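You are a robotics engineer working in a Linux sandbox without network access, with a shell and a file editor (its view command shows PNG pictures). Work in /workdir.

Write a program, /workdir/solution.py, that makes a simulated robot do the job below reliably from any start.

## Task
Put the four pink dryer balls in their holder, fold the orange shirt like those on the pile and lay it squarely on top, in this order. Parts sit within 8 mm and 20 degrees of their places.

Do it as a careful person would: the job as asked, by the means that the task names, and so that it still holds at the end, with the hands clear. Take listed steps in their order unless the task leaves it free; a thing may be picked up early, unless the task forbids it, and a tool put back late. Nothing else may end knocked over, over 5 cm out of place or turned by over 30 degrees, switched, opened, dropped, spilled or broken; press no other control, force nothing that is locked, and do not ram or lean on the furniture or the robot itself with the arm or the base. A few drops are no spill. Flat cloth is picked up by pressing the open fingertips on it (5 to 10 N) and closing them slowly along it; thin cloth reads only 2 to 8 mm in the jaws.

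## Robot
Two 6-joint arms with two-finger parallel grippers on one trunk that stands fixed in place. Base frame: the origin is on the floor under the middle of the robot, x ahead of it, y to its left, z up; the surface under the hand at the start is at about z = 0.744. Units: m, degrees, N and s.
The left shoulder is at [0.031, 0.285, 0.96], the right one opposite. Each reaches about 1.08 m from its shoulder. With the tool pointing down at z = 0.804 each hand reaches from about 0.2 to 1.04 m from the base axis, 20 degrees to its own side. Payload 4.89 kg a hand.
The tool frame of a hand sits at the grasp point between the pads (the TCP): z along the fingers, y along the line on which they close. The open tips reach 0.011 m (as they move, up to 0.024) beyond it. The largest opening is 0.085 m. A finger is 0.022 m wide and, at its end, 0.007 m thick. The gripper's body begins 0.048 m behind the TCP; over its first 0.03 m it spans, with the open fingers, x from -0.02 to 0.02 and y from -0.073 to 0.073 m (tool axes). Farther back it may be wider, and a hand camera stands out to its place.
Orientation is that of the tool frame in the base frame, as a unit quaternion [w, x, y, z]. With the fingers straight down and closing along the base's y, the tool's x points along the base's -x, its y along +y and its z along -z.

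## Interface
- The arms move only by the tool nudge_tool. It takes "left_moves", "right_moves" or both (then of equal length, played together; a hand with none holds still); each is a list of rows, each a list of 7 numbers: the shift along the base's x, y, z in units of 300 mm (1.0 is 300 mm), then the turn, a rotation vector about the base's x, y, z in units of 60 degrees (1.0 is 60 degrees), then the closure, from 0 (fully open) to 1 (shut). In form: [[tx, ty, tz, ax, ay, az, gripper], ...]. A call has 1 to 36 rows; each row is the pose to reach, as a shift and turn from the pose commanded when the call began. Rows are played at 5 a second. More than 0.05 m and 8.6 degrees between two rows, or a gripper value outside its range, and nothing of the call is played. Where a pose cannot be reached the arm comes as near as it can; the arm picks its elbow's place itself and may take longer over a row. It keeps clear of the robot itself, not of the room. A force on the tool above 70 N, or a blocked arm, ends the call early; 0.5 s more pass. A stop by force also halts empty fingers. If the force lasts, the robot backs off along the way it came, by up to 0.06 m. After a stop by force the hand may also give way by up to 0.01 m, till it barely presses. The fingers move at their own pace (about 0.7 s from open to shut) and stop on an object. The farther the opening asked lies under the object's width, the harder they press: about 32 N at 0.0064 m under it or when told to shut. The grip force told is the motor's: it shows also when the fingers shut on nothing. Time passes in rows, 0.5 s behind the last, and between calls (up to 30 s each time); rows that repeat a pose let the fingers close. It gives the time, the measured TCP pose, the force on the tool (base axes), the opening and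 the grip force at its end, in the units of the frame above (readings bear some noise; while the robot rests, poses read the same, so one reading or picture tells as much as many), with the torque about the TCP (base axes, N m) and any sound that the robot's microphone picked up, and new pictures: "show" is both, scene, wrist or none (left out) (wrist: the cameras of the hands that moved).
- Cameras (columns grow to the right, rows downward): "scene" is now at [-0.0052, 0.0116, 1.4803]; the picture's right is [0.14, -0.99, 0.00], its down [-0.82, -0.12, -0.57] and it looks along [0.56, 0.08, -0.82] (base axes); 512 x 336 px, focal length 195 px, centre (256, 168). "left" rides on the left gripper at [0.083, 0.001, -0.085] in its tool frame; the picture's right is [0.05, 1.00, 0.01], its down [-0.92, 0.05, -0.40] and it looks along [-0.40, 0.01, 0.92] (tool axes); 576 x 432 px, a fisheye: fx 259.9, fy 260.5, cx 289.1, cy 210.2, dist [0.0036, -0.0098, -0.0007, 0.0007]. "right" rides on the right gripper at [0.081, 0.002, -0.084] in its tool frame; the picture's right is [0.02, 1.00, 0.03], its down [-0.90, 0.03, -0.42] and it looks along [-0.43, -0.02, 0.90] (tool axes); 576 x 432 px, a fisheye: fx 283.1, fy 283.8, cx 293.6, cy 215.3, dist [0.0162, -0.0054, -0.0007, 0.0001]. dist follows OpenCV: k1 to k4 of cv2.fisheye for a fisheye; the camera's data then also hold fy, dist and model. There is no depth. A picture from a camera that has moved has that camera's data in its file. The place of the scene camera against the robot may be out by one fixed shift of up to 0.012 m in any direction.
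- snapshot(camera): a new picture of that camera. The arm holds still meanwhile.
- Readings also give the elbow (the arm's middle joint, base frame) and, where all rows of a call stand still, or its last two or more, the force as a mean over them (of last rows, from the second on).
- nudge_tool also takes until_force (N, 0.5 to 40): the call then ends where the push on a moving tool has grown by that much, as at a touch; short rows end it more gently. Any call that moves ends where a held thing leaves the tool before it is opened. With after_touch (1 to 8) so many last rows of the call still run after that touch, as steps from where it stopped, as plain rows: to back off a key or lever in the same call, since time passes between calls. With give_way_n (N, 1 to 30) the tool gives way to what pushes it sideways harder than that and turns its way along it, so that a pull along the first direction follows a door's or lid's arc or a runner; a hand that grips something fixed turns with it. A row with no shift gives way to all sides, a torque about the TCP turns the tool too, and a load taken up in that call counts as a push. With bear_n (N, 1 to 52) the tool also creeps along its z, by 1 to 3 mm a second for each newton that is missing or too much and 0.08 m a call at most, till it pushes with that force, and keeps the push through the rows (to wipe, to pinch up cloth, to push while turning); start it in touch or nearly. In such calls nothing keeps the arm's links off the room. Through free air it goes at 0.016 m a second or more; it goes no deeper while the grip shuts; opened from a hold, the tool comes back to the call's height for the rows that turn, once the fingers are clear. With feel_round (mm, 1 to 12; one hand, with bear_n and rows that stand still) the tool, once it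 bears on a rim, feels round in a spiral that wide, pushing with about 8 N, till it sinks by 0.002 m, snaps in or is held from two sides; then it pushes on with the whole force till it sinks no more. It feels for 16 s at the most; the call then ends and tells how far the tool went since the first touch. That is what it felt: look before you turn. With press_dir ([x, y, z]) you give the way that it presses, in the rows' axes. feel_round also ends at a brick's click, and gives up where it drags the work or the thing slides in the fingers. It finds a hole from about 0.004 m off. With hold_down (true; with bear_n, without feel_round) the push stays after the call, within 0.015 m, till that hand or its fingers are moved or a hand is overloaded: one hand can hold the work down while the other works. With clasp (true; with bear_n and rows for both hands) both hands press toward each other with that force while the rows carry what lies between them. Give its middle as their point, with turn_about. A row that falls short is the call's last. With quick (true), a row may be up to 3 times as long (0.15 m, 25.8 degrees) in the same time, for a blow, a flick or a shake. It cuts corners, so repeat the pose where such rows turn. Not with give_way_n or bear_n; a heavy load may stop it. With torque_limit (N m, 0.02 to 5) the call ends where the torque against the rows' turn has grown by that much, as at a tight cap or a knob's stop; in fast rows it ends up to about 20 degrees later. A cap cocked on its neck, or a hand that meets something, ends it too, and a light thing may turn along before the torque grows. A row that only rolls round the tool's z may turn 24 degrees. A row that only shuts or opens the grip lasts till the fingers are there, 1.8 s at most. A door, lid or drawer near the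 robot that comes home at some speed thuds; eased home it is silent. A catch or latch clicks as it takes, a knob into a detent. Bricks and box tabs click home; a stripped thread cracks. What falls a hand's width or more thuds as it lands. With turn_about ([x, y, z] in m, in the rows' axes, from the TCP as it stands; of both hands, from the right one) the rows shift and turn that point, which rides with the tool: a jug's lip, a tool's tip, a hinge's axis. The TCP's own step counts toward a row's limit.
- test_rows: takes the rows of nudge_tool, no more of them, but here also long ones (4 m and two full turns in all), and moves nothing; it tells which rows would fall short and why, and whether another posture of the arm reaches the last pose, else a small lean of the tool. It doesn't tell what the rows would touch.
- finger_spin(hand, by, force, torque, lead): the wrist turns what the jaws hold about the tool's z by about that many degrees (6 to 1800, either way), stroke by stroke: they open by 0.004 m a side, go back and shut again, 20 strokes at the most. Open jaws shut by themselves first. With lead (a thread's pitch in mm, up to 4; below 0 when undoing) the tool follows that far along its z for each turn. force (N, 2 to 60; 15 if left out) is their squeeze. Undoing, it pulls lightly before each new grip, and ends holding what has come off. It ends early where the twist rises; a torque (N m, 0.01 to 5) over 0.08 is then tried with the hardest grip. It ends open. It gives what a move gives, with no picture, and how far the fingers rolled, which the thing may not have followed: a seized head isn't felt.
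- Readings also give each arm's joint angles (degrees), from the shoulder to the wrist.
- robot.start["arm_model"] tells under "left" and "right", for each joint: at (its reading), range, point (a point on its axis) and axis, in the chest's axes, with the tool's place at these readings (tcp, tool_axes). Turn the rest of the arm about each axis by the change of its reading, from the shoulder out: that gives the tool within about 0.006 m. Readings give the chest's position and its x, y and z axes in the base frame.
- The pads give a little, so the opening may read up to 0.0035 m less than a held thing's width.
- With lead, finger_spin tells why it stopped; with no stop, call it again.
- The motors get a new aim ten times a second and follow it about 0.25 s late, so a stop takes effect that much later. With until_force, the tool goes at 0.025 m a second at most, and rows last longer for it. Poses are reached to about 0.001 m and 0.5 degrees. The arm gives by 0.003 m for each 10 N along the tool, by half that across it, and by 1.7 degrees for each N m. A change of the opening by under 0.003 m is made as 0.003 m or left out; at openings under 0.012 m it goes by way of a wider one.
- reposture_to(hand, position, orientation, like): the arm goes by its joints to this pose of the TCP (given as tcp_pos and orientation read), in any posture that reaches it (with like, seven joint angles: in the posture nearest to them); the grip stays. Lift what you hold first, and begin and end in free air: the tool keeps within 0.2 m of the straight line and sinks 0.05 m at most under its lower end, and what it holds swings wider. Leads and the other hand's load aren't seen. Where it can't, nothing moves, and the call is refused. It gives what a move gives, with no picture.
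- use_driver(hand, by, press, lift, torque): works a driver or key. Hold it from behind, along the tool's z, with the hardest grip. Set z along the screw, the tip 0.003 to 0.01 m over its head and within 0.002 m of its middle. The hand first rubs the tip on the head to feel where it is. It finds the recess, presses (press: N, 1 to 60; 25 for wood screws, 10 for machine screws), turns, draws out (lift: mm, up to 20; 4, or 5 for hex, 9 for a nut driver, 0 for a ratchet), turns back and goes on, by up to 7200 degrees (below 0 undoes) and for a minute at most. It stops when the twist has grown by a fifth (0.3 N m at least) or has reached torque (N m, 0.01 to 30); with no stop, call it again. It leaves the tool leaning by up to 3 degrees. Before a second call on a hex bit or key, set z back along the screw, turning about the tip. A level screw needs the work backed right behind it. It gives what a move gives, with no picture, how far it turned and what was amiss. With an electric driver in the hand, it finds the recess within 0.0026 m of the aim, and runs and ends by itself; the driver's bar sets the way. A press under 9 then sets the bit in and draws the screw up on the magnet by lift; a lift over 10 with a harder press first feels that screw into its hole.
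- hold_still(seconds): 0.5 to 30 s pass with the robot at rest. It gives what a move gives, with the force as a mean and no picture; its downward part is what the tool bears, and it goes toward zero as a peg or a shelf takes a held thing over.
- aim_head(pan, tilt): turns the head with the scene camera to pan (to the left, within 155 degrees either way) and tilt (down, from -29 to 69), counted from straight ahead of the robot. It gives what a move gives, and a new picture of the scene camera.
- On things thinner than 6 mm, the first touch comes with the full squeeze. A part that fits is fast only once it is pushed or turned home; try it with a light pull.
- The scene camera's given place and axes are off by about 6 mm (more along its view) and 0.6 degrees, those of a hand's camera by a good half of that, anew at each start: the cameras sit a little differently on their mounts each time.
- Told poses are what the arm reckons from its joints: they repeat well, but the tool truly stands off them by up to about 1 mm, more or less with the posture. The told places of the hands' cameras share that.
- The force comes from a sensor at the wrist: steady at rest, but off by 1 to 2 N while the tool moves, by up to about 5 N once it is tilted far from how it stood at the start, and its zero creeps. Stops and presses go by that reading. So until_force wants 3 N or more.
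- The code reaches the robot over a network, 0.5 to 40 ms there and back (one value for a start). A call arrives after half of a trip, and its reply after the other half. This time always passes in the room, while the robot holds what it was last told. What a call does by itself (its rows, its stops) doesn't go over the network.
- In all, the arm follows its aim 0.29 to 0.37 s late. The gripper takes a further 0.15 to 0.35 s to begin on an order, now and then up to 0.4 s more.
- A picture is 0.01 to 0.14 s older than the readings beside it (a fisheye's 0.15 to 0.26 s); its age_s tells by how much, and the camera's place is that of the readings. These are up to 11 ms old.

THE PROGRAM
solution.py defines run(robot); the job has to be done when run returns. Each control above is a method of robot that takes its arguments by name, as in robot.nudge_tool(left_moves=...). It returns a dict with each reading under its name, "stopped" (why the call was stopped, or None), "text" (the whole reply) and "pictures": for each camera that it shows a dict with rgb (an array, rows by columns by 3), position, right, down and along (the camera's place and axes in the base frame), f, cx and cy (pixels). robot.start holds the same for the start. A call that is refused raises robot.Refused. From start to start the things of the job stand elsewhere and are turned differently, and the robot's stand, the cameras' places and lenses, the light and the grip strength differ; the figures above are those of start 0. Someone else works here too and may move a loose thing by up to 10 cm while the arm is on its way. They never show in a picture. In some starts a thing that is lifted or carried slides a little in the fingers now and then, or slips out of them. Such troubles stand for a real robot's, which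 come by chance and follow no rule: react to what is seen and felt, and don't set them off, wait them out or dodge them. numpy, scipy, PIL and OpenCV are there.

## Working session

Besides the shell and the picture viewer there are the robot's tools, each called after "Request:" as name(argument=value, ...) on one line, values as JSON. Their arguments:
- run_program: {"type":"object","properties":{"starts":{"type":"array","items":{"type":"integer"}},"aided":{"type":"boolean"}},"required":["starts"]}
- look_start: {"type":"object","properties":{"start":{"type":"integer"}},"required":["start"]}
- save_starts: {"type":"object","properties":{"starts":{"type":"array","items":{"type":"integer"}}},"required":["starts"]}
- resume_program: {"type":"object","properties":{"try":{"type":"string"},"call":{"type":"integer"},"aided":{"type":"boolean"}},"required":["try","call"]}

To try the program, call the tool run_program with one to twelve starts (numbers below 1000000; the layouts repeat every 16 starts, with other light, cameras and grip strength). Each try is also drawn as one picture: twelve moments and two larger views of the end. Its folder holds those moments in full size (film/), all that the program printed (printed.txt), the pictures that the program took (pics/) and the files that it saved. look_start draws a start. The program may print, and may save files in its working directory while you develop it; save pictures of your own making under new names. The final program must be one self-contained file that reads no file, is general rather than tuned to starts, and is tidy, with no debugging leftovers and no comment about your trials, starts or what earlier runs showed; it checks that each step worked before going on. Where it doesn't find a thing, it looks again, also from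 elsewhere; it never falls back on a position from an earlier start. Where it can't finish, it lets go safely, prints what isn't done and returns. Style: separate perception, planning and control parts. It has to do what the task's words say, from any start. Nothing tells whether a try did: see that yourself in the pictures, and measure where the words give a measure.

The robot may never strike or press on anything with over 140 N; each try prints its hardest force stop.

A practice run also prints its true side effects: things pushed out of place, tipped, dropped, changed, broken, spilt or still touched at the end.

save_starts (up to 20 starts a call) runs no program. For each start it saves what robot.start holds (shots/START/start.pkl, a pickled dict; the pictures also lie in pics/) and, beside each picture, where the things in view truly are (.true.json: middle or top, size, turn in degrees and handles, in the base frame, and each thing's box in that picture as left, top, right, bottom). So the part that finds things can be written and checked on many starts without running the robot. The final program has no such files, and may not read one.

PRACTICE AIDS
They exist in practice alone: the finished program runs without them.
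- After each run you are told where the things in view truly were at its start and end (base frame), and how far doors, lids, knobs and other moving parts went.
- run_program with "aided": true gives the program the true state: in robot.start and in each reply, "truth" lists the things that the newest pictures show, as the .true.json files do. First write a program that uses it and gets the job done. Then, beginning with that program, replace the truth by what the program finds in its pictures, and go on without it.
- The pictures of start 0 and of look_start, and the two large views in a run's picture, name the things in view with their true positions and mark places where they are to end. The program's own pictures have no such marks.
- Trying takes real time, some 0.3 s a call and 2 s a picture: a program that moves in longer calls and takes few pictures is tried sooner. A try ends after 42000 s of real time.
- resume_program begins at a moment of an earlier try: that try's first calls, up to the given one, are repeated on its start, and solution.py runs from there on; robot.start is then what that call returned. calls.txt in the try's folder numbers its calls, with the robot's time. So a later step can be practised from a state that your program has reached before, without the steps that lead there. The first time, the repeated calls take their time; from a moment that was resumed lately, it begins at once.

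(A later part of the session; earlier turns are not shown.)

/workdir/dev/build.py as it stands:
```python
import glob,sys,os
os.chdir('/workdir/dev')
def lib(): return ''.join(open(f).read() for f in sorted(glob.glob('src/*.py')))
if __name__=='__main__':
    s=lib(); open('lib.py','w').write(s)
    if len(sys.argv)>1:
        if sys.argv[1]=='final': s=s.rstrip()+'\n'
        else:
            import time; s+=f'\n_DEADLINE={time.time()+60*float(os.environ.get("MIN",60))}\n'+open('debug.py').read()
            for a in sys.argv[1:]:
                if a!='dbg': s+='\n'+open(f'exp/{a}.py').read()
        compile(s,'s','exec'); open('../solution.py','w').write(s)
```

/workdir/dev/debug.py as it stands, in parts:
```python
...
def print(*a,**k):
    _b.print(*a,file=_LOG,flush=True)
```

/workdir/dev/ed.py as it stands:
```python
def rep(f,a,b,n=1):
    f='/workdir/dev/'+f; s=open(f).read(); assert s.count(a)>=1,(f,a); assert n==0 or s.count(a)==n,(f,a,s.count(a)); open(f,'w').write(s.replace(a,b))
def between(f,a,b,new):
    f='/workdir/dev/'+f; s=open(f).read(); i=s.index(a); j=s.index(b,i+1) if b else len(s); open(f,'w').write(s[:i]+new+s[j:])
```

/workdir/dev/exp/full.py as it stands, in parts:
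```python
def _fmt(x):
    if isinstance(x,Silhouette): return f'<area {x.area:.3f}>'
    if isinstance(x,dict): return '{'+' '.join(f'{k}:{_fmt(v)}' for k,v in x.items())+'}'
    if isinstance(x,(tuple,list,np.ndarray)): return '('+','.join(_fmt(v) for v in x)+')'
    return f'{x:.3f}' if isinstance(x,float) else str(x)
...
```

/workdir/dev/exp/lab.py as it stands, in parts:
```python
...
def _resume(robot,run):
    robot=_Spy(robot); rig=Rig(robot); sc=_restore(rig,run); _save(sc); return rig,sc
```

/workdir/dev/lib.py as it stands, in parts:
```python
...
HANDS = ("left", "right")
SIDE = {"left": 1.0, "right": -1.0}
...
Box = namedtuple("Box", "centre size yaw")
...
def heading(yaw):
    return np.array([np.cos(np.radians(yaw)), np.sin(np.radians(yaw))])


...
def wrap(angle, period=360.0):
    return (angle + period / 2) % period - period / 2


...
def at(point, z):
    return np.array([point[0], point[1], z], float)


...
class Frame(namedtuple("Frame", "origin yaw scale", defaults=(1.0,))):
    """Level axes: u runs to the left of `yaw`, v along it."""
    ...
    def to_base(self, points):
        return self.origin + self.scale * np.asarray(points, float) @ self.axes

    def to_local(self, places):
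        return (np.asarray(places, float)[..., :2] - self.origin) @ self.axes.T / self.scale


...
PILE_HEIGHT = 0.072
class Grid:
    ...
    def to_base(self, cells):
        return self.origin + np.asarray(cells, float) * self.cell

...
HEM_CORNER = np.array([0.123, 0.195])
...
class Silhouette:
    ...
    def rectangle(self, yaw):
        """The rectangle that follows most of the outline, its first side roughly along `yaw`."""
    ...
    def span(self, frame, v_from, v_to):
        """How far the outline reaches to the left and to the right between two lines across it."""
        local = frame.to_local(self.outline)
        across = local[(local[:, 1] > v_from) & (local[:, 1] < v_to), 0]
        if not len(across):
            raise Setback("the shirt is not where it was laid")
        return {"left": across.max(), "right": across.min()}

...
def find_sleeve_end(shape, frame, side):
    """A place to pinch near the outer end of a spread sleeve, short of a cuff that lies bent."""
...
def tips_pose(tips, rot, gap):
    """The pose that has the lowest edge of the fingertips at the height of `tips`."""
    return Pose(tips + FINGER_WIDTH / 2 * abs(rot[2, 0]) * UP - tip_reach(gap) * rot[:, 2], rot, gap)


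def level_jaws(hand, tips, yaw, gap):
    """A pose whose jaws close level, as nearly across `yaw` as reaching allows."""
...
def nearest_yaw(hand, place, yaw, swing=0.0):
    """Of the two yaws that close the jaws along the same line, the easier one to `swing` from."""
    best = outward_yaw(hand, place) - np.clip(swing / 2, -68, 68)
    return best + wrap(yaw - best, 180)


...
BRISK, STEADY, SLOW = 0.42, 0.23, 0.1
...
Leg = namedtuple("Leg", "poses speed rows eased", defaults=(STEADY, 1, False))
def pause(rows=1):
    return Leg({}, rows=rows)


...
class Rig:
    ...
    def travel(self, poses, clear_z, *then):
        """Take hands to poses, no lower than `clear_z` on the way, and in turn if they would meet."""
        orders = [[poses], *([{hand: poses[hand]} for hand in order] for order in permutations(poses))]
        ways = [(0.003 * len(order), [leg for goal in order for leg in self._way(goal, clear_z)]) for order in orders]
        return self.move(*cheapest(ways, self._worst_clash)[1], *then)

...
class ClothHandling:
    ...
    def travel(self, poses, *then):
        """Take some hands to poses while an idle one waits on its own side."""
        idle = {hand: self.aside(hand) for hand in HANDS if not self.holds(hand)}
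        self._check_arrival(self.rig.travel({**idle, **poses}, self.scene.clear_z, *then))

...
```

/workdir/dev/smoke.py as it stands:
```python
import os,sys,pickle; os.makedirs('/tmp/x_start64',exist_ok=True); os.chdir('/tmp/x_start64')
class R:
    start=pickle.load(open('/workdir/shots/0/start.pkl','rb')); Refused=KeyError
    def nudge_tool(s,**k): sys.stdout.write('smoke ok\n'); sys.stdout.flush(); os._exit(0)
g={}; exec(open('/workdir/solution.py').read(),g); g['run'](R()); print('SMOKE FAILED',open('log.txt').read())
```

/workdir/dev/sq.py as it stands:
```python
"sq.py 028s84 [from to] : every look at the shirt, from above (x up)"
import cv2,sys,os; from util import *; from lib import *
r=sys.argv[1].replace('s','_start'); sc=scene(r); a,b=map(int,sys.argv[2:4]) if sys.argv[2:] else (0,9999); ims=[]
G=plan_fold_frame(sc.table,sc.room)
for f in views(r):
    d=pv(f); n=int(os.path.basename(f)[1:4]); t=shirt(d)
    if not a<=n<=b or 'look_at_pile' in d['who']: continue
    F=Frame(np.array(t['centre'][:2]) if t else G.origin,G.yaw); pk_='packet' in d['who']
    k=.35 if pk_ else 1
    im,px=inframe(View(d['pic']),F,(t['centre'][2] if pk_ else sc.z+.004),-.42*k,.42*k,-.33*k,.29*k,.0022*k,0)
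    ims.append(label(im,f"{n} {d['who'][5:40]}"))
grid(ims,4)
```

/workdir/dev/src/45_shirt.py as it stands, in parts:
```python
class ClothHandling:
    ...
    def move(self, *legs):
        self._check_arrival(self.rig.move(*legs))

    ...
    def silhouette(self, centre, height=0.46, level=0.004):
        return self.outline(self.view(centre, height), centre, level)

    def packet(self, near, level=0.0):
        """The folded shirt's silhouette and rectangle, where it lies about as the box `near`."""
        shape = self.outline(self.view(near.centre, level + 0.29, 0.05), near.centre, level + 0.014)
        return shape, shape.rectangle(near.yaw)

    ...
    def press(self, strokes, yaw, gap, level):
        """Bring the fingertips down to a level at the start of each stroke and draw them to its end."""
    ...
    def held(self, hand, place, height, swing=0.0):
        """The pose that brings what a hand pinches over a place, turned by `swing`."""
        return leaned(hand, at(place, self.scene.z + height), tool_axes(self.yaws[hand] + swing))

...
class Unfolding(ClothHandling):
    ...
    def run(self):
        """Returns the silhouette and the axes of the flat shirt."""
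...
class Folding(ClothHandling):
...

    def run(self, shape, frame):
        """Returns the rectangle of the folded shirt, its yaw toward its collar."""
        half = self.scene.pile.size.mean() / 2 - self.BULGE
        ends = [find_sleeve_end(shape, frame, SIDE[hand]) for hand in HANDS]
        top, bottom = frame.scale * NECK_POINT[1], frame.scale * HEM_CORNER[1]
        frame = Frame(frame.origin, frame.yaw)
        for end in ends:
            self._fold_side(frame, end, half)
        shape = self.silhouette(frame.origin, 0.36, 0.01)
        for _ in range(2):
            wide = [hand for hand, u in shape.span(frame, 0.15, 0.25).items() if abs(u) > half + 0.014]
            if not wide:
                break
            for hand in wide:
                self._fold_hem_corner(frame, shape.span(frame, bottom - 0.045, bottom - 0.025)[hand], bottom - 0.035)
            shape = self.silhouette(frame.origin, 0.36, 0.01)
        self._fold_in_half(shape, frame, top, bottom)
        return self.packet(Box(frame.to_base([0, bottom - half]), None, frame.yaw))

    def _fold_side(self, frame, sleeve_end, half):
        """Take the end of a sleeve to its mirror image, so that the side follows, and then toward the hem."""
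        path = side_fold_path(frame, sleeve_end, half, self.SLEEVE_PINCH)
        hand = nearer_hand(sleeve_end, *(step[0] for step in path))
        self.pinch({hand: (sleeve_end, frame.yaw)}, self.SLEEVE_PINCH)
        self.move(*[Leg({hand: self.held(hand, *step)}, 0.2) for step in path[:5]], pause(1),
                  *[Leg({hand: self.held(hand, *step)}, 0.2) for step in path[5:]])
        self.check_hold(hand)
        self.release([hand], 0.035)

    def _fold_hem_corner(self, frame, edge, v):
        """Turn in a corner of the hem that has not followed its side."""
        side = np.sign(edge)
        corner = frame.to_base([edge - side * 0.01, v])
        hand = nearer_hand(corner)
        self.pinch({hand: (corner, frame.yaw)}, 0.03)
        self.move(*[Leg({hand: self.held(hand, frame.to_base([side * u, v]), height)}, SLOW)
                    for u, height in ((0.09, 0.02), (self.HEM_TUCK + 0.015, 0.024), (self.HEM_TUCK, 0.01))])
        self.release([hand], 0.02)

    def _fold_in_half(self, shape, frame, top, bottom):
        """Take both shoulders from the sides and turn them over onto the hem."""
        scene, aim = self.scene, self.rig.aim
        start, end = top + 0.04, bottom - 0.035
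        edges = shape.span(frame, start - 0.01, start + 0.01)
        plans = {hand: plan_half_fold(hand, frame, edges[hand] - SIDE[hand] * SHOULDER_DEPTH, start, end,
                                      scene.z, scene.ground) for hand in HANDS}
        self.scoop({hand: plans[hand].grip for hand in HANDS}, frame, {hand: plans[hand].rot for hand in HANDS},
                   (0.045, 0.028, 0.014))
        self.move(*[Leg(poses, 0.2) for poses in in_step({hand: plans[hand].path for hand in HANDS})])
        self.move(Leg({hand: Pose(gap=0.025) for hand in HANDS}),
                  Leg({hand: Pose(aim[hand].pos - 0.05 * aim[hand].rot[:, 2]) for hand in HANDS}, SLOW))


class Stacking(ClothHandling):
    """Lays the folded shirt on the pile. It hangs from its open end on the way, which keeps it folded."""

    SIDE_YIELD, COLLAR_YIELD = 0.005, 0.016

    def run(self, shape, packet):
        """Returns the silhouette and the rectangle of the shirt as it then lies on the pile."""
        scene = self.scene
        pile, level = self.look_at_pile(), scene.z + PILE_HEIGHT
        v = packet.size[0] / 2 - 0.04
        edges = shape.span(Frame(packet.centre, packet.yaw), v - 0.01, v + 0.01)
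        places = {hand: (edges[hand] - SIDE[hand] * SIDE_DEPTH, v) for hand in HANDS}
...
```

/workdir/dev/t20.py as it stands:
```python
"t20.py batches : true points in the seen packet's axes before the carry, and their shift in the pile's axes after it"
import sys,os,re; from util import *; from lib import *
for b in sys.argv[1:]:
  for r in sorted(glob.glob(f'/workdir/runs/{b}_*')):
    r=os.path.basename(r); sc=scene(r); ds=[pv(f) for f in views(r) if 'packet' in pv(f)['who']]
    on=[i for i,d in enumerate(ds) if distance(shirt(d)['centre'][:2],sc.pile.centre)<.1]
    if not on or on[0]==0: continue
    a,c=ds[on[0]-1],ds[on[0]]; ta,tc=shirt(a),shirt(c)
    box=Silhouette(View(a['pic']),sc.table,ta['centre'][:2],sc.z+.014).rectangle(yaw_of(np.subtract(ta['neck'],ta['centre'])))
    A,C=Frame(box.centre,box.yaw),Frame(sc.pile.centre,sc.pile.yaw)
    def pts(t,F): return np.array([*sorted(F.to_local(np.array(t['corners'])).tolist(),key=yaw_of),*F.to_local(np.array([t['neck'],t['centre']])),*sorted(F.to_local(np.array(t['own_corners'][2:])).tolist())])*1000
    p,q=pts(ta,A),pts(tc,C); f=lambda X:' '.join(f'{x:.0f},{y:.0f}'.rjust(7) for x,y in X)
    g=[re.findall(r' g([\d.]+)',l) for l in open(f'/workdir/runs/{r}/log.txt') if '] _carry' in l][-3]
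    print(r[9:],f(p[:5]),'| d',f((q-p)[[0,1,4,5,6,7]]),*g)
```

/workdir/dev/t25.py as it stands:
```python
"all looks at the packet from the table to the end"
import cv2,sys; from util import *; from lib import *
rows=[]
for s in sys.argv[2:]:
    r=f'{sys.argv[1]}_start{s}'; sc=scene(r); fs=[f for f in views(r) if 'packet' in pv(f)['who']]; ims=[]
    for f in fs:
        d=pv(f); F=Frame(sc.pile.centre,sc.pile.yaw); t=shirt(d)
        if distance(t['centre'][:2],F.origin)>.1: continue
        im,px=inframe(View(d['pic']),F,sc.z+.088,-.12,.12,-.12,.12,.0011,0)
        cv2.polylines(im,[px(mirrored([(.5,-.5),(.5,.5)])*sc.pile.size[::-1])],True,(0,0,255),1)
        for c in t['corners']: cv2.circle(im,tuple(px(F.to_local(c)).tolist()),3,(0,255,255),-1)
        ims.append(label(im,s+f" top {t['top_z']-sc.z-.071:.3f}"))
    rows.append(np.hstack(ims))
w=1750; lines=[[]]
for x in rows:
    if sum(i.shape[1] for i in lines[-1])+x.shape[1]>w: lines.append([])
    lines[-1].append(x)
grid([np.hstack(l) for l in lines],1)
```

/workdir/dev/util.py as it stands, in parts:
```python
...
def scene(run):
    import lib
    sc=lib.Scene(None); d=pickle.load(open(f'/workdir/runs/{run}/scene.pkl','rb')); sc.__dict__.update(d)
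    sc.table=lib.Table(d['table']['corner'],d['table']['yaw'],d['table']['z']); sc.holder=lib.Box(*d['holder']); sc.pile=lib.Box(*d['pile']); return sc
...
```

View /workdir/pics/m.png

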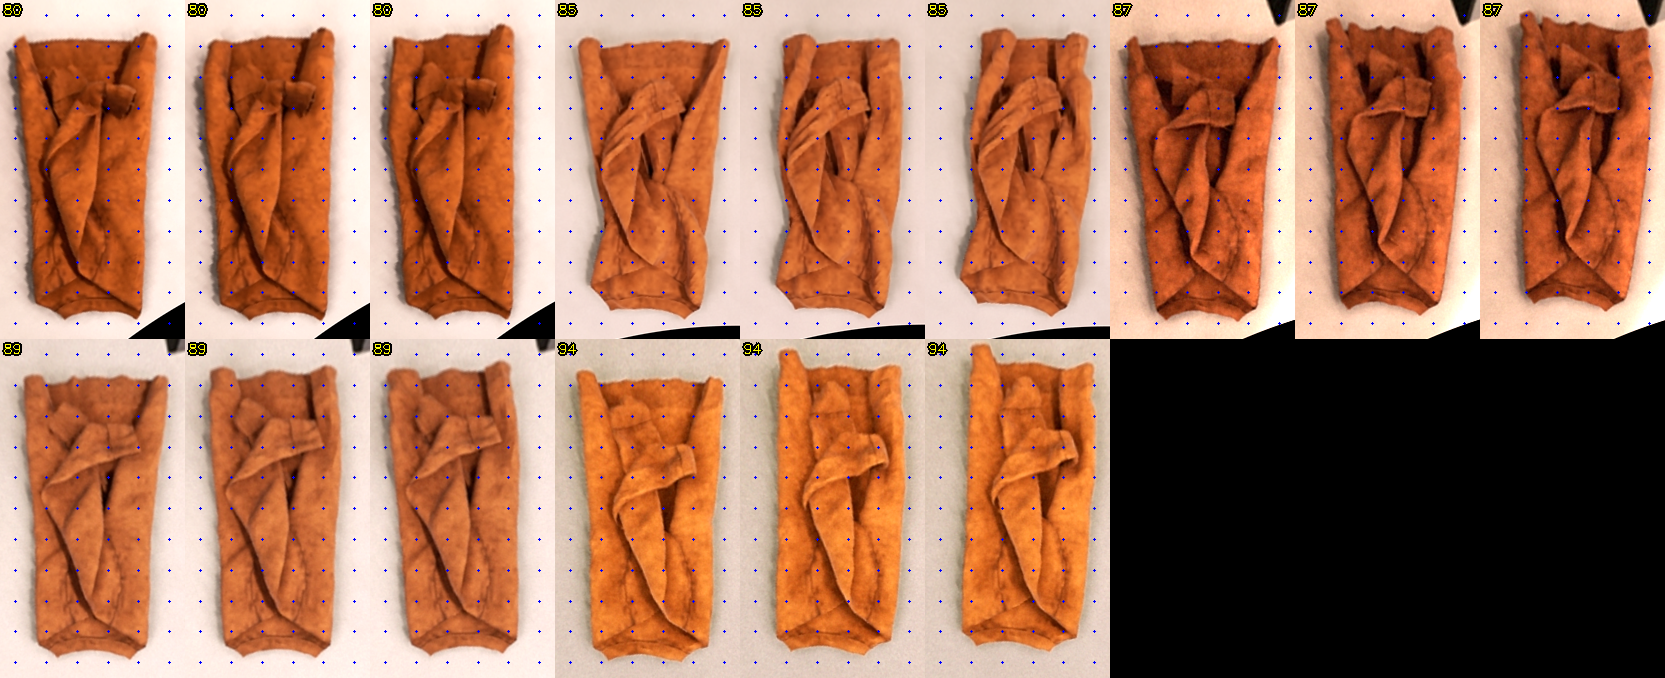

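```bash
cd /workdir/dev; for s in 92 97; do echo == $s; grep "_carry\|> carry\|> rectangle\|_centre" ../runs/028_start$s/log.txt | grep -v "view<" | sed 's/ real=[0-9]*//; s/[lr]:\[0.4[12][0-9]*,-\?0.5[78][0-9]*,[0-9.]*\] F[^ ]* g[0-9.]*//' | cut -c1-200 | tail -19; done; python3 t20.py 015 024 028; python3 sq.py 028s97 128 170;  cp ../pics/m.png ../pics/m1.png
```

```text
== 92
   > carry {left:((0.059,0.043),0.030,-90.000,-1.000,-20.000) right:((-0.057,0.043),0.030,90.000,1.000,-0.000)} [[[60.0, 0.0], [9.0, 20.0]], [[40.0, 0.0], [19.0, 20.0]], [[52.0, 9.0], [10.0, 0.0]]]
[168] scoop<_carry<run rows=13q dt=5.0 t=371.2 cpu=1.6 l:[0.85,0.185,0.78] F[1.0,0.0,0.3] g81.2 r:[0.807,0.039,0.78] F[-1.2,2.2,1.7] g81.2 
[169] scoop<_carry<run rows=2 dt=1.5 t=372.7 l:[0.849,0.182,0.777] F[0.9,0.1,0.6] g60.3 r:[0.807,0.04,0.777] F[-1.5,1.8,1.9] g60.3 
[170] scoop<_carry<run rows=2 dt=1.5 t=374.2 l:[0.848,0.177,0.772] F[1.0,0.0,0.6] g42.3 r:[0.808,0.044,0.773] F[-1.7,2.2,1.8] g42.3 
[171] scoop<_carry<run rows=2 dt=6.0 t=380.2 l:[0.845,0.171,0.767] F[1.2,0.5,0.7] g24.4 r:[0.81,0.049,0.767] F[-1.5,1.5,2.7] g24.4 
[172] scoop<_carry<run rows=1 dt=5.7 t=385.9 l:[0.845,0.171,0.767] F[0.7,0.5,0.9] g6.7 r:[0.81,0.049,0.767] F[-1.3,1.9,1.9] g6.4 
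[173] _carry<run<fold_and_stack rows=14 dt=3.5 t=389.4 l:[0.715,0.208,0.989] F[1.5,0.0,-0.3] g6.4 r:[0.68,0.087,0.989] F[-0.5,1.9,-0.2] g6.4 
[174] _pull_taut<_carry<run rows=10 dt=2.7 t=392.1 l:[0.718,0.218,0.989] F[1.4,-0.5,-0.3] g6.4 r:[0.677,0.077,0.989] F[-0.4,3.6,0.8] g6.4 
[175] _carry<run<fold_and_stack rows=30 dt=6.8 t=398.9 l:[0.721,-0.383,0.985] F[3.1,0.1,-0.6] g4.3 r:[0.856,-0.408,0.988] F[-1.3,1.2,0.2] g6.1 
[176] _carry<run<fold_and_stack rows=22 dt=5.1 t=404.0 l:[0.729,-0.256,0.841] F[3.3,-0.5,0.1] g4.3 r:[0.865,-0.273,0.842] F[-0.4,0.5,0.6] g6.1 
[177] _carry<run<fold_and_stack rows=8 dt=2.3 t=406.3 l:[0.69,-0.243,0.914] F[2.6,-0.3,-0.5] g36.5 r:[0.896,-0.275,0.906] F[-1.0,0.4,-0.5] g36.0 
   > rectangle ((0.815,-0.333),(0.163,0.176),94.447)
[180] press<_centre<run rows=18q dt=4.4 t=414.1  r:[0.776,-0.274,0.882] F[-0.4,1.0,-0.9] g70.5 
   > rectangle ((0.814,-0.333),(0.163,0.177),94.947)
[183] press<_centre<run rows=19q dt=4.6 t=420.6  r:[0.779,-0.273,0.883] F[0.0,0.7,-0.5] g70.5 
   > rectangle ((0.814,-0.333),(0.163,0.177),94.884)
[186] press<_centre<run rows=18q dt=4.4 t=427.1  r:[0.778,-0.273,0.883] F[-0.5,0.6,-0.6] g69.9 
   > rectangle ((0.814,-0.333),(0.163,0.177),94.898)
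   > rectangle ((0.814,-0.335),(0.164,0.175),94.977)
== 97
   > carry {right:((0.000,0.038),0.048,180.000,1,0.000)} [[[10.0, 0.0]], [[30.0, 0.0]], [[50.0, 0.0]]]
[154] scoop<_carry<run rows=10q dt=3.1 t=320.7 cpu=0.4  r:[0.765,-0.283,0.78] F[0.0,0.4,0.8] g81.1 
[155] scoop<_carry<run rows=2 dt=1.5 t=322.2 r:[0.759,-0.279,0.777] F[0.7,0.9,1.6] g60.3 
[156] scoop<_carry<run rows=3 dt=1.7 t=323.9 r:[0.75,-0.273,0.773] F[0.5,0.3,2.6] g42.4 
[157] scoop<_carry<run rows=3 dt=1.7 t=325.6 r:[0.741,-0.267,0.767] F[0.9,0.2,3.0] g23.9 
[158] scoop<_carry<run rows=1 dt=2.1 t=327.7 r:[0.741,-0.267,0.767] F[0.6,0.6,1.3] g3.6 
[159] _carry<run<fold_and_stack rows=16 dt=3.9 t=331.6 r:[0.627,-0.191,0.984] F[0.0,0.2,-0.7] g3.6 
[160] _carry<run<fold_and_stack rows=36 dt=8.0 t=339.6 r:[0.248,-0.654,0.984] F[-0.9,0.0,0.0] g3.6 
[161] _carry<run<fold_and_stack rows=6 dt=1.9 t=341.5 r:[0.234,-0.672,0.984] F[-0.5,-0.1,-0.6] g3.6 
[162] _carry<run<fold_and_stack rows=18 dt=4.3 t=345.8 r:[0.301,-0.798,0.84] F[-1.5,1.5,3.1] g3.6 
[163] _carry<run<fold_and_stack rows=10 dt=2.7 t=348.5 r:[0.326,-0.845,0.913] F[-1.1,0.7,2.2] g36.4 
   > rectangle ((0.254,-0.717),(0.165,0.160),-62.006)
[166] press<_centre<run rows=16q dt=4.0 t=355.2  r:[0.295,-0.774,0.883] F[-0.6,-0.6,-0.4] g70.5 
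   > rectangle ((0.258,-0.721),(0.166,0.157),-62.697)
[169] press<_centre<run rows=16q dt=4.0 t=360.8  r:[0.298,-0.779,0.882] F[-1.3,-0.8,-0.3] g70.5 
   > rectangle ((0.259,-0.723),(0.166,0.157),-62.485)
[172] press<_centre<run rows=16q dt=4.0 t=366.3  r:[0.298,-0.781,0.883] F[-0.7,-0.6,0.4] g70.5 
   > rectangle ((0.260,-0.723),(0.166,0.157),-62.924)
   > rectangle ((0.259,-0.721),(0.169,0.152),-64.574)
48 -76,-75  73,-82   87,80  -73,87   -0,81 | d    -6,6   -4,-2   -3,-7   -4,-1    2,-3   -1,-6 5.6 7.3
49 -83,-76  77,-75   72,86  -95,84   -4,75 | d   -6,-0  -8,-10   -2,-3   -2,-6   -5,-5    1,-4 3.7
51 -74,-72  74,-76   82,92  -61,90   21,73 | d  -1,-10    1,-1   -6,-7   -3,-6    1,-6   -7,-6 5.1 6.1
52 -78,-75  88,-79   95,81  -84,82    1,79 | d  -8,-12   -14,7  -17,-8  -15,-2   -6,-3  -22,-0 6.4 7.2
54 -85,-75  72,-76   89,64  -98,84   -9,83 | d   -0,-3    2,-2    -0,0    0,-3    2,-2    1,-3 4.8 7.0
55 -80,-75  77,-84   73,77  -90,74  -16,83 | d  -10,-3  -6,-11    2,-8  -4,-10    6,-4   -3,-2 4.5 7.3
56 -84,-80  76,-77   67,84  -96,83    3,79 | d   -9,-2  -7,-26   -1,-9  -6,-19    1,-8 -22,-30 4.8 5.3
58 -84,-76  83,-82   87,88  -81,90    7,85 | d   -4,-3   -0,-2   -4,-5   -3,-5    3,-6   -3,-6 5.3 7.7
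60 -76,-72  69,-77   65,87  -89,87  -14,70 | d   12,-9   13,12  16,-13    5,-4    4,-4  -2,-11 4.4 6.8
61 -87,-81  84,-78   66,86  -88,86  -13,75 | d  -17,-6 -10,-21  -5,-14 -12,-25  -3,-13 -10,-22 4.3 6.5
63 -85,-82  86,-90   92,68  -83,71    1,77 | d   5,-12   -2,-2   -8,-4   -5,-4   -3,-2   -8,-5 6.9 7.6
65 -74,-73  75,-71   88,73  -67,89    9,70 | d    -9,5 -13,-17   -5,-9   -4,-9  -6,-16   -3,-8 3.7
64 -77,-90  73,-84   73,78  -76,75    9,76 | d   -1,-1    2,-1   -0,-0   -0,-2    5,-1   -0,-1 6.5 5.3
67 -78,-77  90,-77   90,92  -70,97    7,79 | d    -4,1    -0,7   -2,-0    -3,2   -6,-1    -4,1 6.5 5.1
68 -87,-79  86,-82   90,89  -79,88   17,72 | d   -8,-5   -7,17   -25,2   -14,6  -19,-2   -22,5 5.3 6.3
70 -79,-80  83,-84   75,84  -80,87   -5,81 | d     4,8    6,18    -1,4     1,8   -4,-3     6,4 6.3 7.3
71 -74,-77  74,-86   85,78  -81,80   -3,80 | d   -12,7  -11,-2    4,-1   -6,-0   -5,-6   -9,-1 8.0 7.3
72 -79,-89  83,-82   90,90  -89,91   -4,67 | d    -1,5     1,3    -1,9     1,4    -1,9     3,6 6.7 6.1
76 -68,-77  80,-76   86,89  -73,88  -15,79 | d    8,-3     9,8    3,-1     5,2   -3,-3    2,-0 7.3 6.5
77 -78,-81  70,-86   80,90  -87,90   -3,72 | d    2,-0     6,8    5,-3     3,1    2,-3    0,-1 6.4 7.3
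79 -76,-71  75,-79   74,81  -80,90   -9,82 | d    6,-0    7,-1   11,-4    5,-1    6,-7    9,-2 4.4 6.8
81 -59,-84  79,-64   89,74  -76,89    2,64 | d    -7,2 -15,-17   1,-14   -2,-2   -2,-2     2,2 6.5
80 -78,-83  74,-88   71,82  -78,89  -27,77 | d    -1,2     1,6    5,-2     0,1    7,-2   -0,-2 6.8 4.8
82 -72,-81  78,-88   78,78  -81,84    3,72 | d    -6,2    -4,3    -4,2    -6,1   -4,-3   -1,-6 7.2 8.0
85 -72,-79  77,-84   73,94  -82,92   34,62 | d    -6,4   -5,-2    2,-1   -4,-2   -2,-1    -5,2 5.4 7.5
86 -80,-80  80,-83   68,84  -84,85  -15,77 | d    5,-1    7,21     4,0     1,3    9,-4    5,10 4.0 6.8
87 -79,-78  81,-95   93,97  -81,95   35,49 | d  -16,10  -19,-6  -18,-7   -11,1  -10,-0  -12,-6 3.5 5.1
89 -71,-88  82,-84   89,82  -72,93   -7,65 | d     0,1    -0,8    -2,1    -1,3     0,5     0,2 7.2 4.8
90 -73,-80  75,-83   70,84  -82,85    5,68 | d    1,-3     4,2    -0,3    3,-0   -3,-5    4,-1 5.3 6.7
91 -81,-79  87,-73   81,95  -81,83  -17,72 | d    -3,0    -1,1    3,-2   -0,-1    1,-7   -2,-4 8.2 8.2
92 -82,-84  79,-88   78,78  -80,79   -9,63 | d  -22,14 -12,-11   -1,-1 -15,-13    5,-1   3,-14 4.3 6.1
97 -65,-75  76,-77   85,88  -75,85    8,67 | d  -7,-15  -9,-24  -0,-14  -6,-21  -4,-22  -4,-23 3.6
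```

View /workdir/pics/m1.png

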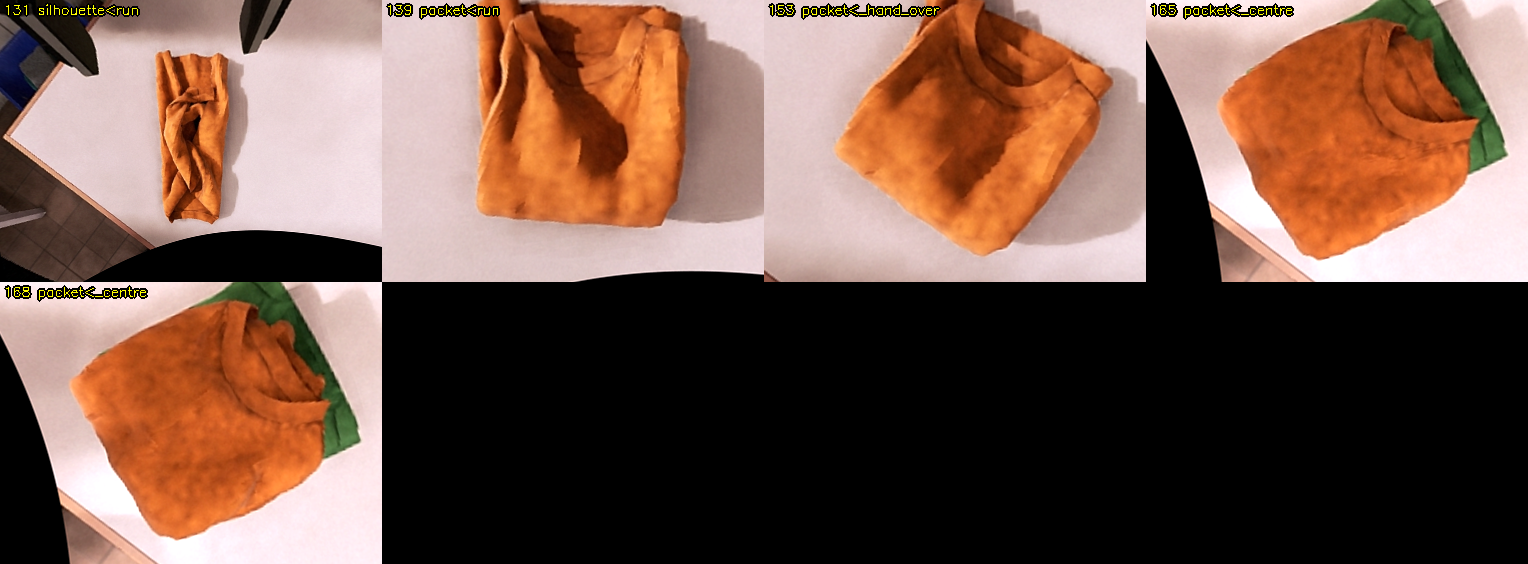

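```bash
cd /workdir/dev; python3 - <<'E'
from ed import *
between('src/45_shirt.py','''    def run(self, shape, frame):
        """Returns the rectangle of the folded shirt''','    def _fold_side(','''    def run(self, shape, frame):
        """Returns the silhouette and the rectangle of the folded shirt, its yaw toward its collar."""
        half = self.scene.pile.size.mean() / 2 - self.BULGE
        ends = [find_sleeve_end(shape, frame, SIDE[hand]) for hand in HANDS]
        frame, bottom = Frame(frame.origin, frame.yaw), frame.scale * HEM_CORNER[1]
        for end in ends:
            self._fold_side(frame, end, half)
        shape = self.silhouette(frame.origin, 0.36, 0.01)
        for widest in (half + 0.014, half + 0.018):
            wide = [hand for hand, u in shape.span(frame, bottom - 0.04, bottom + 0.06).items() if abs(u) > widest]
            for hand in wide:
                self._fold_hem_corner(frame, shape.span(frame, bottom - 0.045, bottom - 0.025)[hand], bottom - 0.035)
            if wide:
                shape = self.silhouette(frame.origin, 0.36, 0.01)
            strip = shape.rectangle(frame.yaw)
            frame, bottom = Frame(strip.centre, strip.yaw), strip.size[0] / 2
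        self._fold_in_half(shape, frame, bottom)
        return self.packet(Box(frame.to_base([0, bottom / 2]), None, frame.yaw))

''')
rep('src/45_shirt.py','''    def _fold_in_half(self, shape, frame, top, bottom):''','''    def _fold_in_half(self, shape, frame, bottom):''')
rep('src/45_shirt.py','start, end = top + 0.04, bottom - 0.035\n','start, end = 0.03 - bottom, bottom - 0.032\n')
rep('src/45_shirt.py','''        self.move(*[Leg({hand: self.held(hand, frame.to_base([side * u, v]), height)}, SLOW)
                    for u, height in''','''        self.rig.move(*[Leg({hand: self.held(hand, frame.to_base([side * u, v]), height)}, SLOW)
                        for u, height in''')
rep('src/45_shirt.py','SIDE_YIELD, COLLAR_YIELD = 0.005, 0.016','SIDE_YIELD, COLLAR_YIELD = 0.006, 0.023')
E
cat > exp/e29.py <<'E'
def _lab(robot):
    rig,sc=_resume(robot,'024_start68'); st=Stacking(rig,sc); pile=sc.pile; F=Frame(pile.centre,pile.yaw)
    def look(tag):
        shape,p=st.packet(pile,PILE_HEIGHT); t=rig.robot.shirt; L=F.to_local(shape.outline)
        g=max([x for x in rig.robot.truth if 'folded' in x['name']] or [t],key=lambda x:x['centre'][2])
        print('LOOK',tag,rig.robot.n,_fmt(F.to_local(p.centre)),_fmt(p.size),'skew %.1f'%wrap(p.yaw-pile.yaw),_fmt(L.min(0)),_fmt(L.max(0)),'true',_fmt(F.to_local(t['centre'])),'top %.3f'%(t['top_z']-sc.z-.071),'pile',_fmt(F.to_local(g['centre'])))
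        return p
    p=look('start')
    for a,level,lead in ((90,.005,.04),(180,.007,.04),(0,.005,.03),(0,.002,.03),(180,.002,.03)):
        w=heading(pile.yaw+a); s=p.centre+lead*w
        st.press([(s,s+.022*w)],pile.yaw+a,.07,PILE_HEIGHT+level); p=look(f'{a} {level}')
E
MIN=40 python3 build.py pre full lab labrun e29; python3 smoke.py
```

```text
smoke ok
```

Request:
resume_program(try="024_start68", call=165, aided=true)

```text
start 68: the program crashed; ended at 355 s after 0 calls; force stops 0; side effects: none; picture: runs/029_start68/film.png
truly, at the start (base frame, m): ball holder middle [0.969, -0.306, 0.761], turned -117.0 degrees; dryer ball middle [0.683, -0.09, 0.773], turned -77.0 degrees; dryer ball middle [0.778, -0.166, 0.773], turned -97.0 degrees; dryer ball middle [0.918, -0.033, 0.773], turned 178.0 degrees; dryer ball middle [0.773, -0.071, 0.773], turned -17.0 degrees; orange toddler shirt middle [0.711, 0.249, 0.771], its own corners (two of the hem, then the upper outer ends) [[0.622, 0.24, 0.75], [0.634, 0.314, 0.751], [0.733, 0.333, 0.751], [0.766, 0.21, 0.749]], the middle of its top edge [0.776, 0.307, 0.764], 20% lying open; folded toddler shirt middle [0.669, -0.382, 0.808]; folded toddler shirt middle [0.674, -0.379, 0.783]; folded toddler shirt middle [0.666, -0.378, 0.76]
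truly, at the end (base frame, m): ball holder middle [0.968, -0.306, 0.761], turned -117.0 degrees; dryer ball middle [0.924, -0.318, 0.778], turned -79.0 degrees; dryer ball middle [1.012, -0.292, 0.777], turned -116.0 degrees; dryer ball middle [0.985, -0.348, 0.778], turned 175.0 degrees; dryer ball middle [0.952, -0.266, 0.778], turned -17.0 degrees; orange toddler shirt middle [0.65, -0.377, 0.836], its own corners (two of the hem, then the upper outer ends) [[0.697, -0.355, 0.839], [0.615, -0.39, 0.836], [0.634, -0.447, 0.833], [0.684, -0.407, 0.838]], the middle of its top edge [0.701, -0.443, 0.827], 23% lying open; folded toddler shirt middle [0.669, -0.383, 0.806]; folded toddler shirt middle [0.675, -0.38, 0.782]; folded toddler shirt middle [0.666, -0.379, 0.759]
development deadline
```

```bash
cd /workdir/dev; MIN=130 python3 build.py pre full lab labrun e29; python3 smoke.py
```

```text
smoke ok
```

Request:
resume_program(try="024_start68", call=165, aided=true)

```text
start 68: the program ran to its end; ended at 388 s after 17 calls; force stops 0; side effects: none; picture: runs/030_start68/film.png
truly, at the start (base frame, m): ball holder middle [0.969, -0.306, 0.761], turned -117.0 degrees; dryer ball middle [0.683, -0.09, 0.773], turned -77.0 degrees; dryer ball middle [0.778, -0.166, 0.773], turned -97.0 degrees; dryer ball middle [0.918, -0.033, 0.773], turned 178.0 degrees; dryer ball middle [0.773, -0.071, 0.773], turned -17.0 degrees; orange toddler shirt middle [0.711, 0.249, 0.771], its own corners (two of the hem, then the upper outer ends) [[0.622, 0.24, 0.75], [0.634, 0.314, 0.751], [0.733, 0.333, 0.751], [0.766, 0.21, 0.749]], the middle of its top edge [0.776, 0.307, 0.764], 20% lying open; folded toddler shirt middle [0.669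, -0.382, 0.808]; folded toddler shirt middle [0.674, -0.379, 0.783]; folded toddler shirt middle [0.666, -0.378, 0.76]
truly, at the end (base frame, m): ball holder middle [0.968, -0.306, 0.761], turned -117.0 degrees; dryer ball middle [0.924, -0.318, 0.778], turned -79.0 degrees; dryer ball middle [1.012, -0.292, 0.777], turned -116.0 degrees; dryer ball middle [0.985, -0.348, 0.778], turned 175.0 degrees; dryer ball middle [0.952, -0.266, 0.778], turned -17.0 degrees; orange toddler shirt middle [0.646, -0.365, 0.824], its own corners (two of the hem, then the upper outer ends) [[0.696, -0.349, 0.825], [0.613, -0.383, 0.823], [0.627, -0.436, 0.823], [0.679, -0.392, 0.831]], the middle of its top edge [0.697, -0.428, 0.832], 24% lying open; folded toddler shirt middle [0.668, -0.382, 0.802]; folded toddler shirt middle [0.674, -0.379, 0.78]; folded toddler shirt middle [0.666, -0.379, 0.758]
```

```bash
cd /workdir/dev; grep LOOK ../runs/030_start68/log.txt; python3 t25.py 030 68; nproc; uptime
```

```text
LOOK start 2 (-0.018,0.000) (0.176,0.195) skew -4.6 (-0.117,-0.096) (0.088,0.094) true (-0.010,-0.009) top 0.048 pile (0.002,0.007)
LOOK 90 0.005 5 (-0.010,-0.000) (0.178,0.189) skew -2.9 (-0.107,-0.095) (0.088,0.096) true (-0.004,-0.011) top 0.042 pile (0.003,0.008)
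LOOK 180 0.007 8 (-0.010,-0.006) (0.186,0.184) skew -3.5 (-0.106,-0.104) (0.086,0.093) true (-0.005,-0.019) top 0.037 pile (0.002,0.006)
LOOK 0 0.005 11 (-0.011,-0.004) (0.182,0.185) skew -3.9 (-0.107,-0.102) (0.086,0.095) true (-0.005,-0.017) top 0.034 pile (0.002,0.007)
LOOK 0 0.002 14 (-0.012,-0.002) (0.179,0.184) skew -4.7 (-0.108,-0.100) (0.085,0.096) true (-0.005,-0.013) top 0.033 pile (0.002,0.008)
LOOK 180 0.002 17 (-0.013,-0.007) (0.186,0.181) skew -3.7 (-0.106,-0.105) (0.083,0.093) true (-0.006,-0.021) top 0.032 pile (0.002,0.006)
2
 08:27:49 up 21:41,  0 users,  load average: 0.01, 0.00, 0.00
```

View /workdir/pics/m.png

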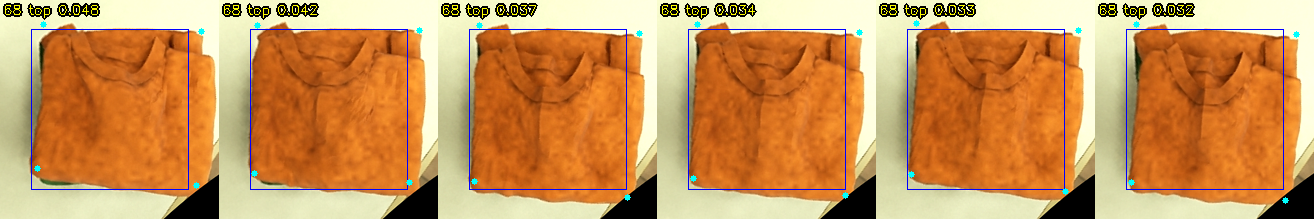

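```bash
cd /workdir/dev; python3 - <<'E'
from ed import *
between('exp/e29.py','    for a,level,lead',None,'''    z=sc.z+PILE_HEIGHT; h='right'
    def drag(u,v,d,level,gap,shut=None):
        rot=level_jaws(h,at(F.to_base([u,v]),z),nearest_yaw(h,pile.centre,pile.yaw),gap).rot
        P=lambda dv,dz,g:{h:tips_pose(at(F.to_base([u+dv*d[0],v+dv*d[1]]),z+level+dz),rot,g)}
        st.travel(P(0,.05,gap),Leg(P(0,0,gap),.08),pause(2))
        g=gap if shut is None else shut
        if shut is not None: st.move(Leg(P(0,0,g),rows=2))
        rig.move(Leg(P(1,0 if shut is None else .004,g),.03,eased=True),pause(2))
        if shut is not None: st.move(Leg(P(1,.003,gap),rows=2),pause(1))
        st.move(Leg(P(1,.05,gap),.12))
    drag(-.005,.068,(0,.012),-.002,.05); look('hem -2')
    drag(-.005,.070,(.012,0),-.007,.05); look('hem -7 left')
    drag(-.005,.066,(0,.015),-.001,.02,0.0); look('pinch')
''')
E
MIN=130 python3 build.py pre full lab labrun e29; python3 smoke.py
```

```text
smoke ok
```

Request:
resume_program(try="024_start68", call=165, aided=true)

```text
start 68: the program ran to its end; ended at 392 s after 19 calls; force stops 0; side effects: none; picture: runs/031_start68/film.png
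truly, at the start (base frame, m): ball holder middle [0.969, -0.306, 0.761], turned -117.0 degrees; dryer ball middle [0.683, -0.09, 0.773], turned -77.0 degrees; dryer ball middle [0.778, -0.166, 0.773], turned -97.0 degrees; dryer ball middle [0.918, -0.033, 0.773], turned 178.0 degrees; dryer ball middle [0.773, -0.071, 0.773], turned -17.0 degrees; orange toddler shirt middle [0.711, 0.249, 0.771], its own corners (two of the hem, then the upper outer ends) [[0.622, 0.24, 0.75], [0.634, 0.314, 0.751], [0.733, 0.333, 0.751], [0.766, 0.21, 0.749]], the middle of its top edge [0.776, 0.307, 0.764], 20% lying open; folded toddler shirt middle [0.669, -0.382, 0.808]; folded toddler shirt middle [0.674, -0.379, 0.783]; folded toddler shirt middle [0.666, -0.378, 0.76]
truly, at the end (base frame, m): ball holder middle [0.968, -0.306, 0.761], turned -117.0 degrees; dryer ball middle [0.924, -0.318, 0.778], turned -79.0 degrees; dryer ball middle [1.012, -0.292, 0.777], turned -116.0 degrees; dryer ball middle [0.985, -0.348, 0.778], turned 175.0 degrees; dryer ball middle [0.952, -0.266, 0.778], turned -17.0 degrees; orange toddler shirt middle [0.654, -0.379, 0.833], its own corners (two of the hem, then the upper outer ends) [[0.701, -0.358, 0.833], [0.62, -0.393, 0.834], [0.639, -0.45, 0.828], [0.688, -0.409, 0.827]], the middle of its top edge [0.705, -0.445, 0.818], 22% lying open; folded toddler shirt middle [0.671, -0.384, 0.803]; folded toddler shirt middle [0.676, -0.38, 0.78]; folded toddler shirt middle [0.666, -0.379, 0.759]
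```

```bash
cd /workdir/dev; grep "LOOK\|drag" ../runs/031_start68/log.txt | sed 's/l:\[0.4[12][0-9]*,-\?0.5[78][0-9]*,[0-9.]*\] F[^ ]* g[0-9.]*//'; python3 t25.py 031 68
```

```text
LOOK start 2 (-0.018,0.000) (0.176,0.195) skew -4.6 (-0.117,-0.096) (0.088,0.094) true (-0.010,-0.009) top 0.048 pile (0.002,0.007)
[3] drag<_lab<run rows=11q dt=2.9 t=359.3 real=20  r:[0.7,-0.437,0.839] F[0.5,0.2,1.2] g50.4 
[4] drag<_lab<run rows=6 dt=1.8 t=361.1 real=43 r:[0.706,-0.446,0.838] F[0.2,0.3,0.4] g50.4 
[5] drag<_lab<run rows=3 dt=1.2 t=362.3 real=56 r:[0.706,-0.446,0.889] F[-0.1,-0.5,0.1] g50.4 
LOOK hem -2 7 (-0.018,0.002) (0.172,0.193) skew -4.5 (-0.116,-0.092) (0.087,0.095) true (-0.009,-0.006) top 0.047 pile (0.001,0.009)
[8] drag<_lab<run rows=11q dt=2.9 t=367.2 real=80  r:[0.701,-0.438,0.834] F[0.4,-0.3,2.5] g50.4 
[9] drag<_lab<run rows=6 dt=1.8 t=369.0 real=108 r:[0.71,-0.431,0.834] F[-0.8,-1.0,0.1] g50.4 
[10] drag<_lab<run rows=3 dt=1.2 t=370.2 real=123 r:[0.71,-0.431,0.884] F[0.1,-0.5,0.1] g50.4 
LOOK hem -7 left 12 (-0.016,0.003) (0.169,0.192) skew -3.9 (-0.113,-0.089) (0.089,0.095) true (-0.008,-0.005) top 0.046 pile (0.003,0.009)
[13] drag<_lab<run rows=10q dt=2.7 t=374.9 real=143  r:[0.699,-0.435,0.843] F[-0.1,-0.3,0.0] g19.5 
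[14] drag<_lab<run rows=2 dt=10.6 t=385.5 real=243 r:[0.699,-0.435,0.843] F[-0.3,-0.3,0.0] g0.0 
[15] drag<_lab<run rows=7 dt=2.0 t=387.5 real=258 r:[0.707,-0.446,0.847] F[0.2,0.0,1.0] g0.0 
[16] drag<_lab<run rows=3 dt=1.9 t=389.4 real=263 r:[0.707,-0.446,0.846] F[0.1,-0.2,1.2] g19.9 
[17] drag<_lab<run rows=2 dt=1.0 t=390.4 real=266 r:[0.707,-0.446,0.893] F[0.0,0.0,-0.5] g19.9 
LOOK pinch 19 (-0.017,0.004) (0.169,0.192) skew -4.0 (-0.113,-0.089) (0.088,0.095) true (-0.008,-0.005) top 0.046 pile (0.003,0.009)
```

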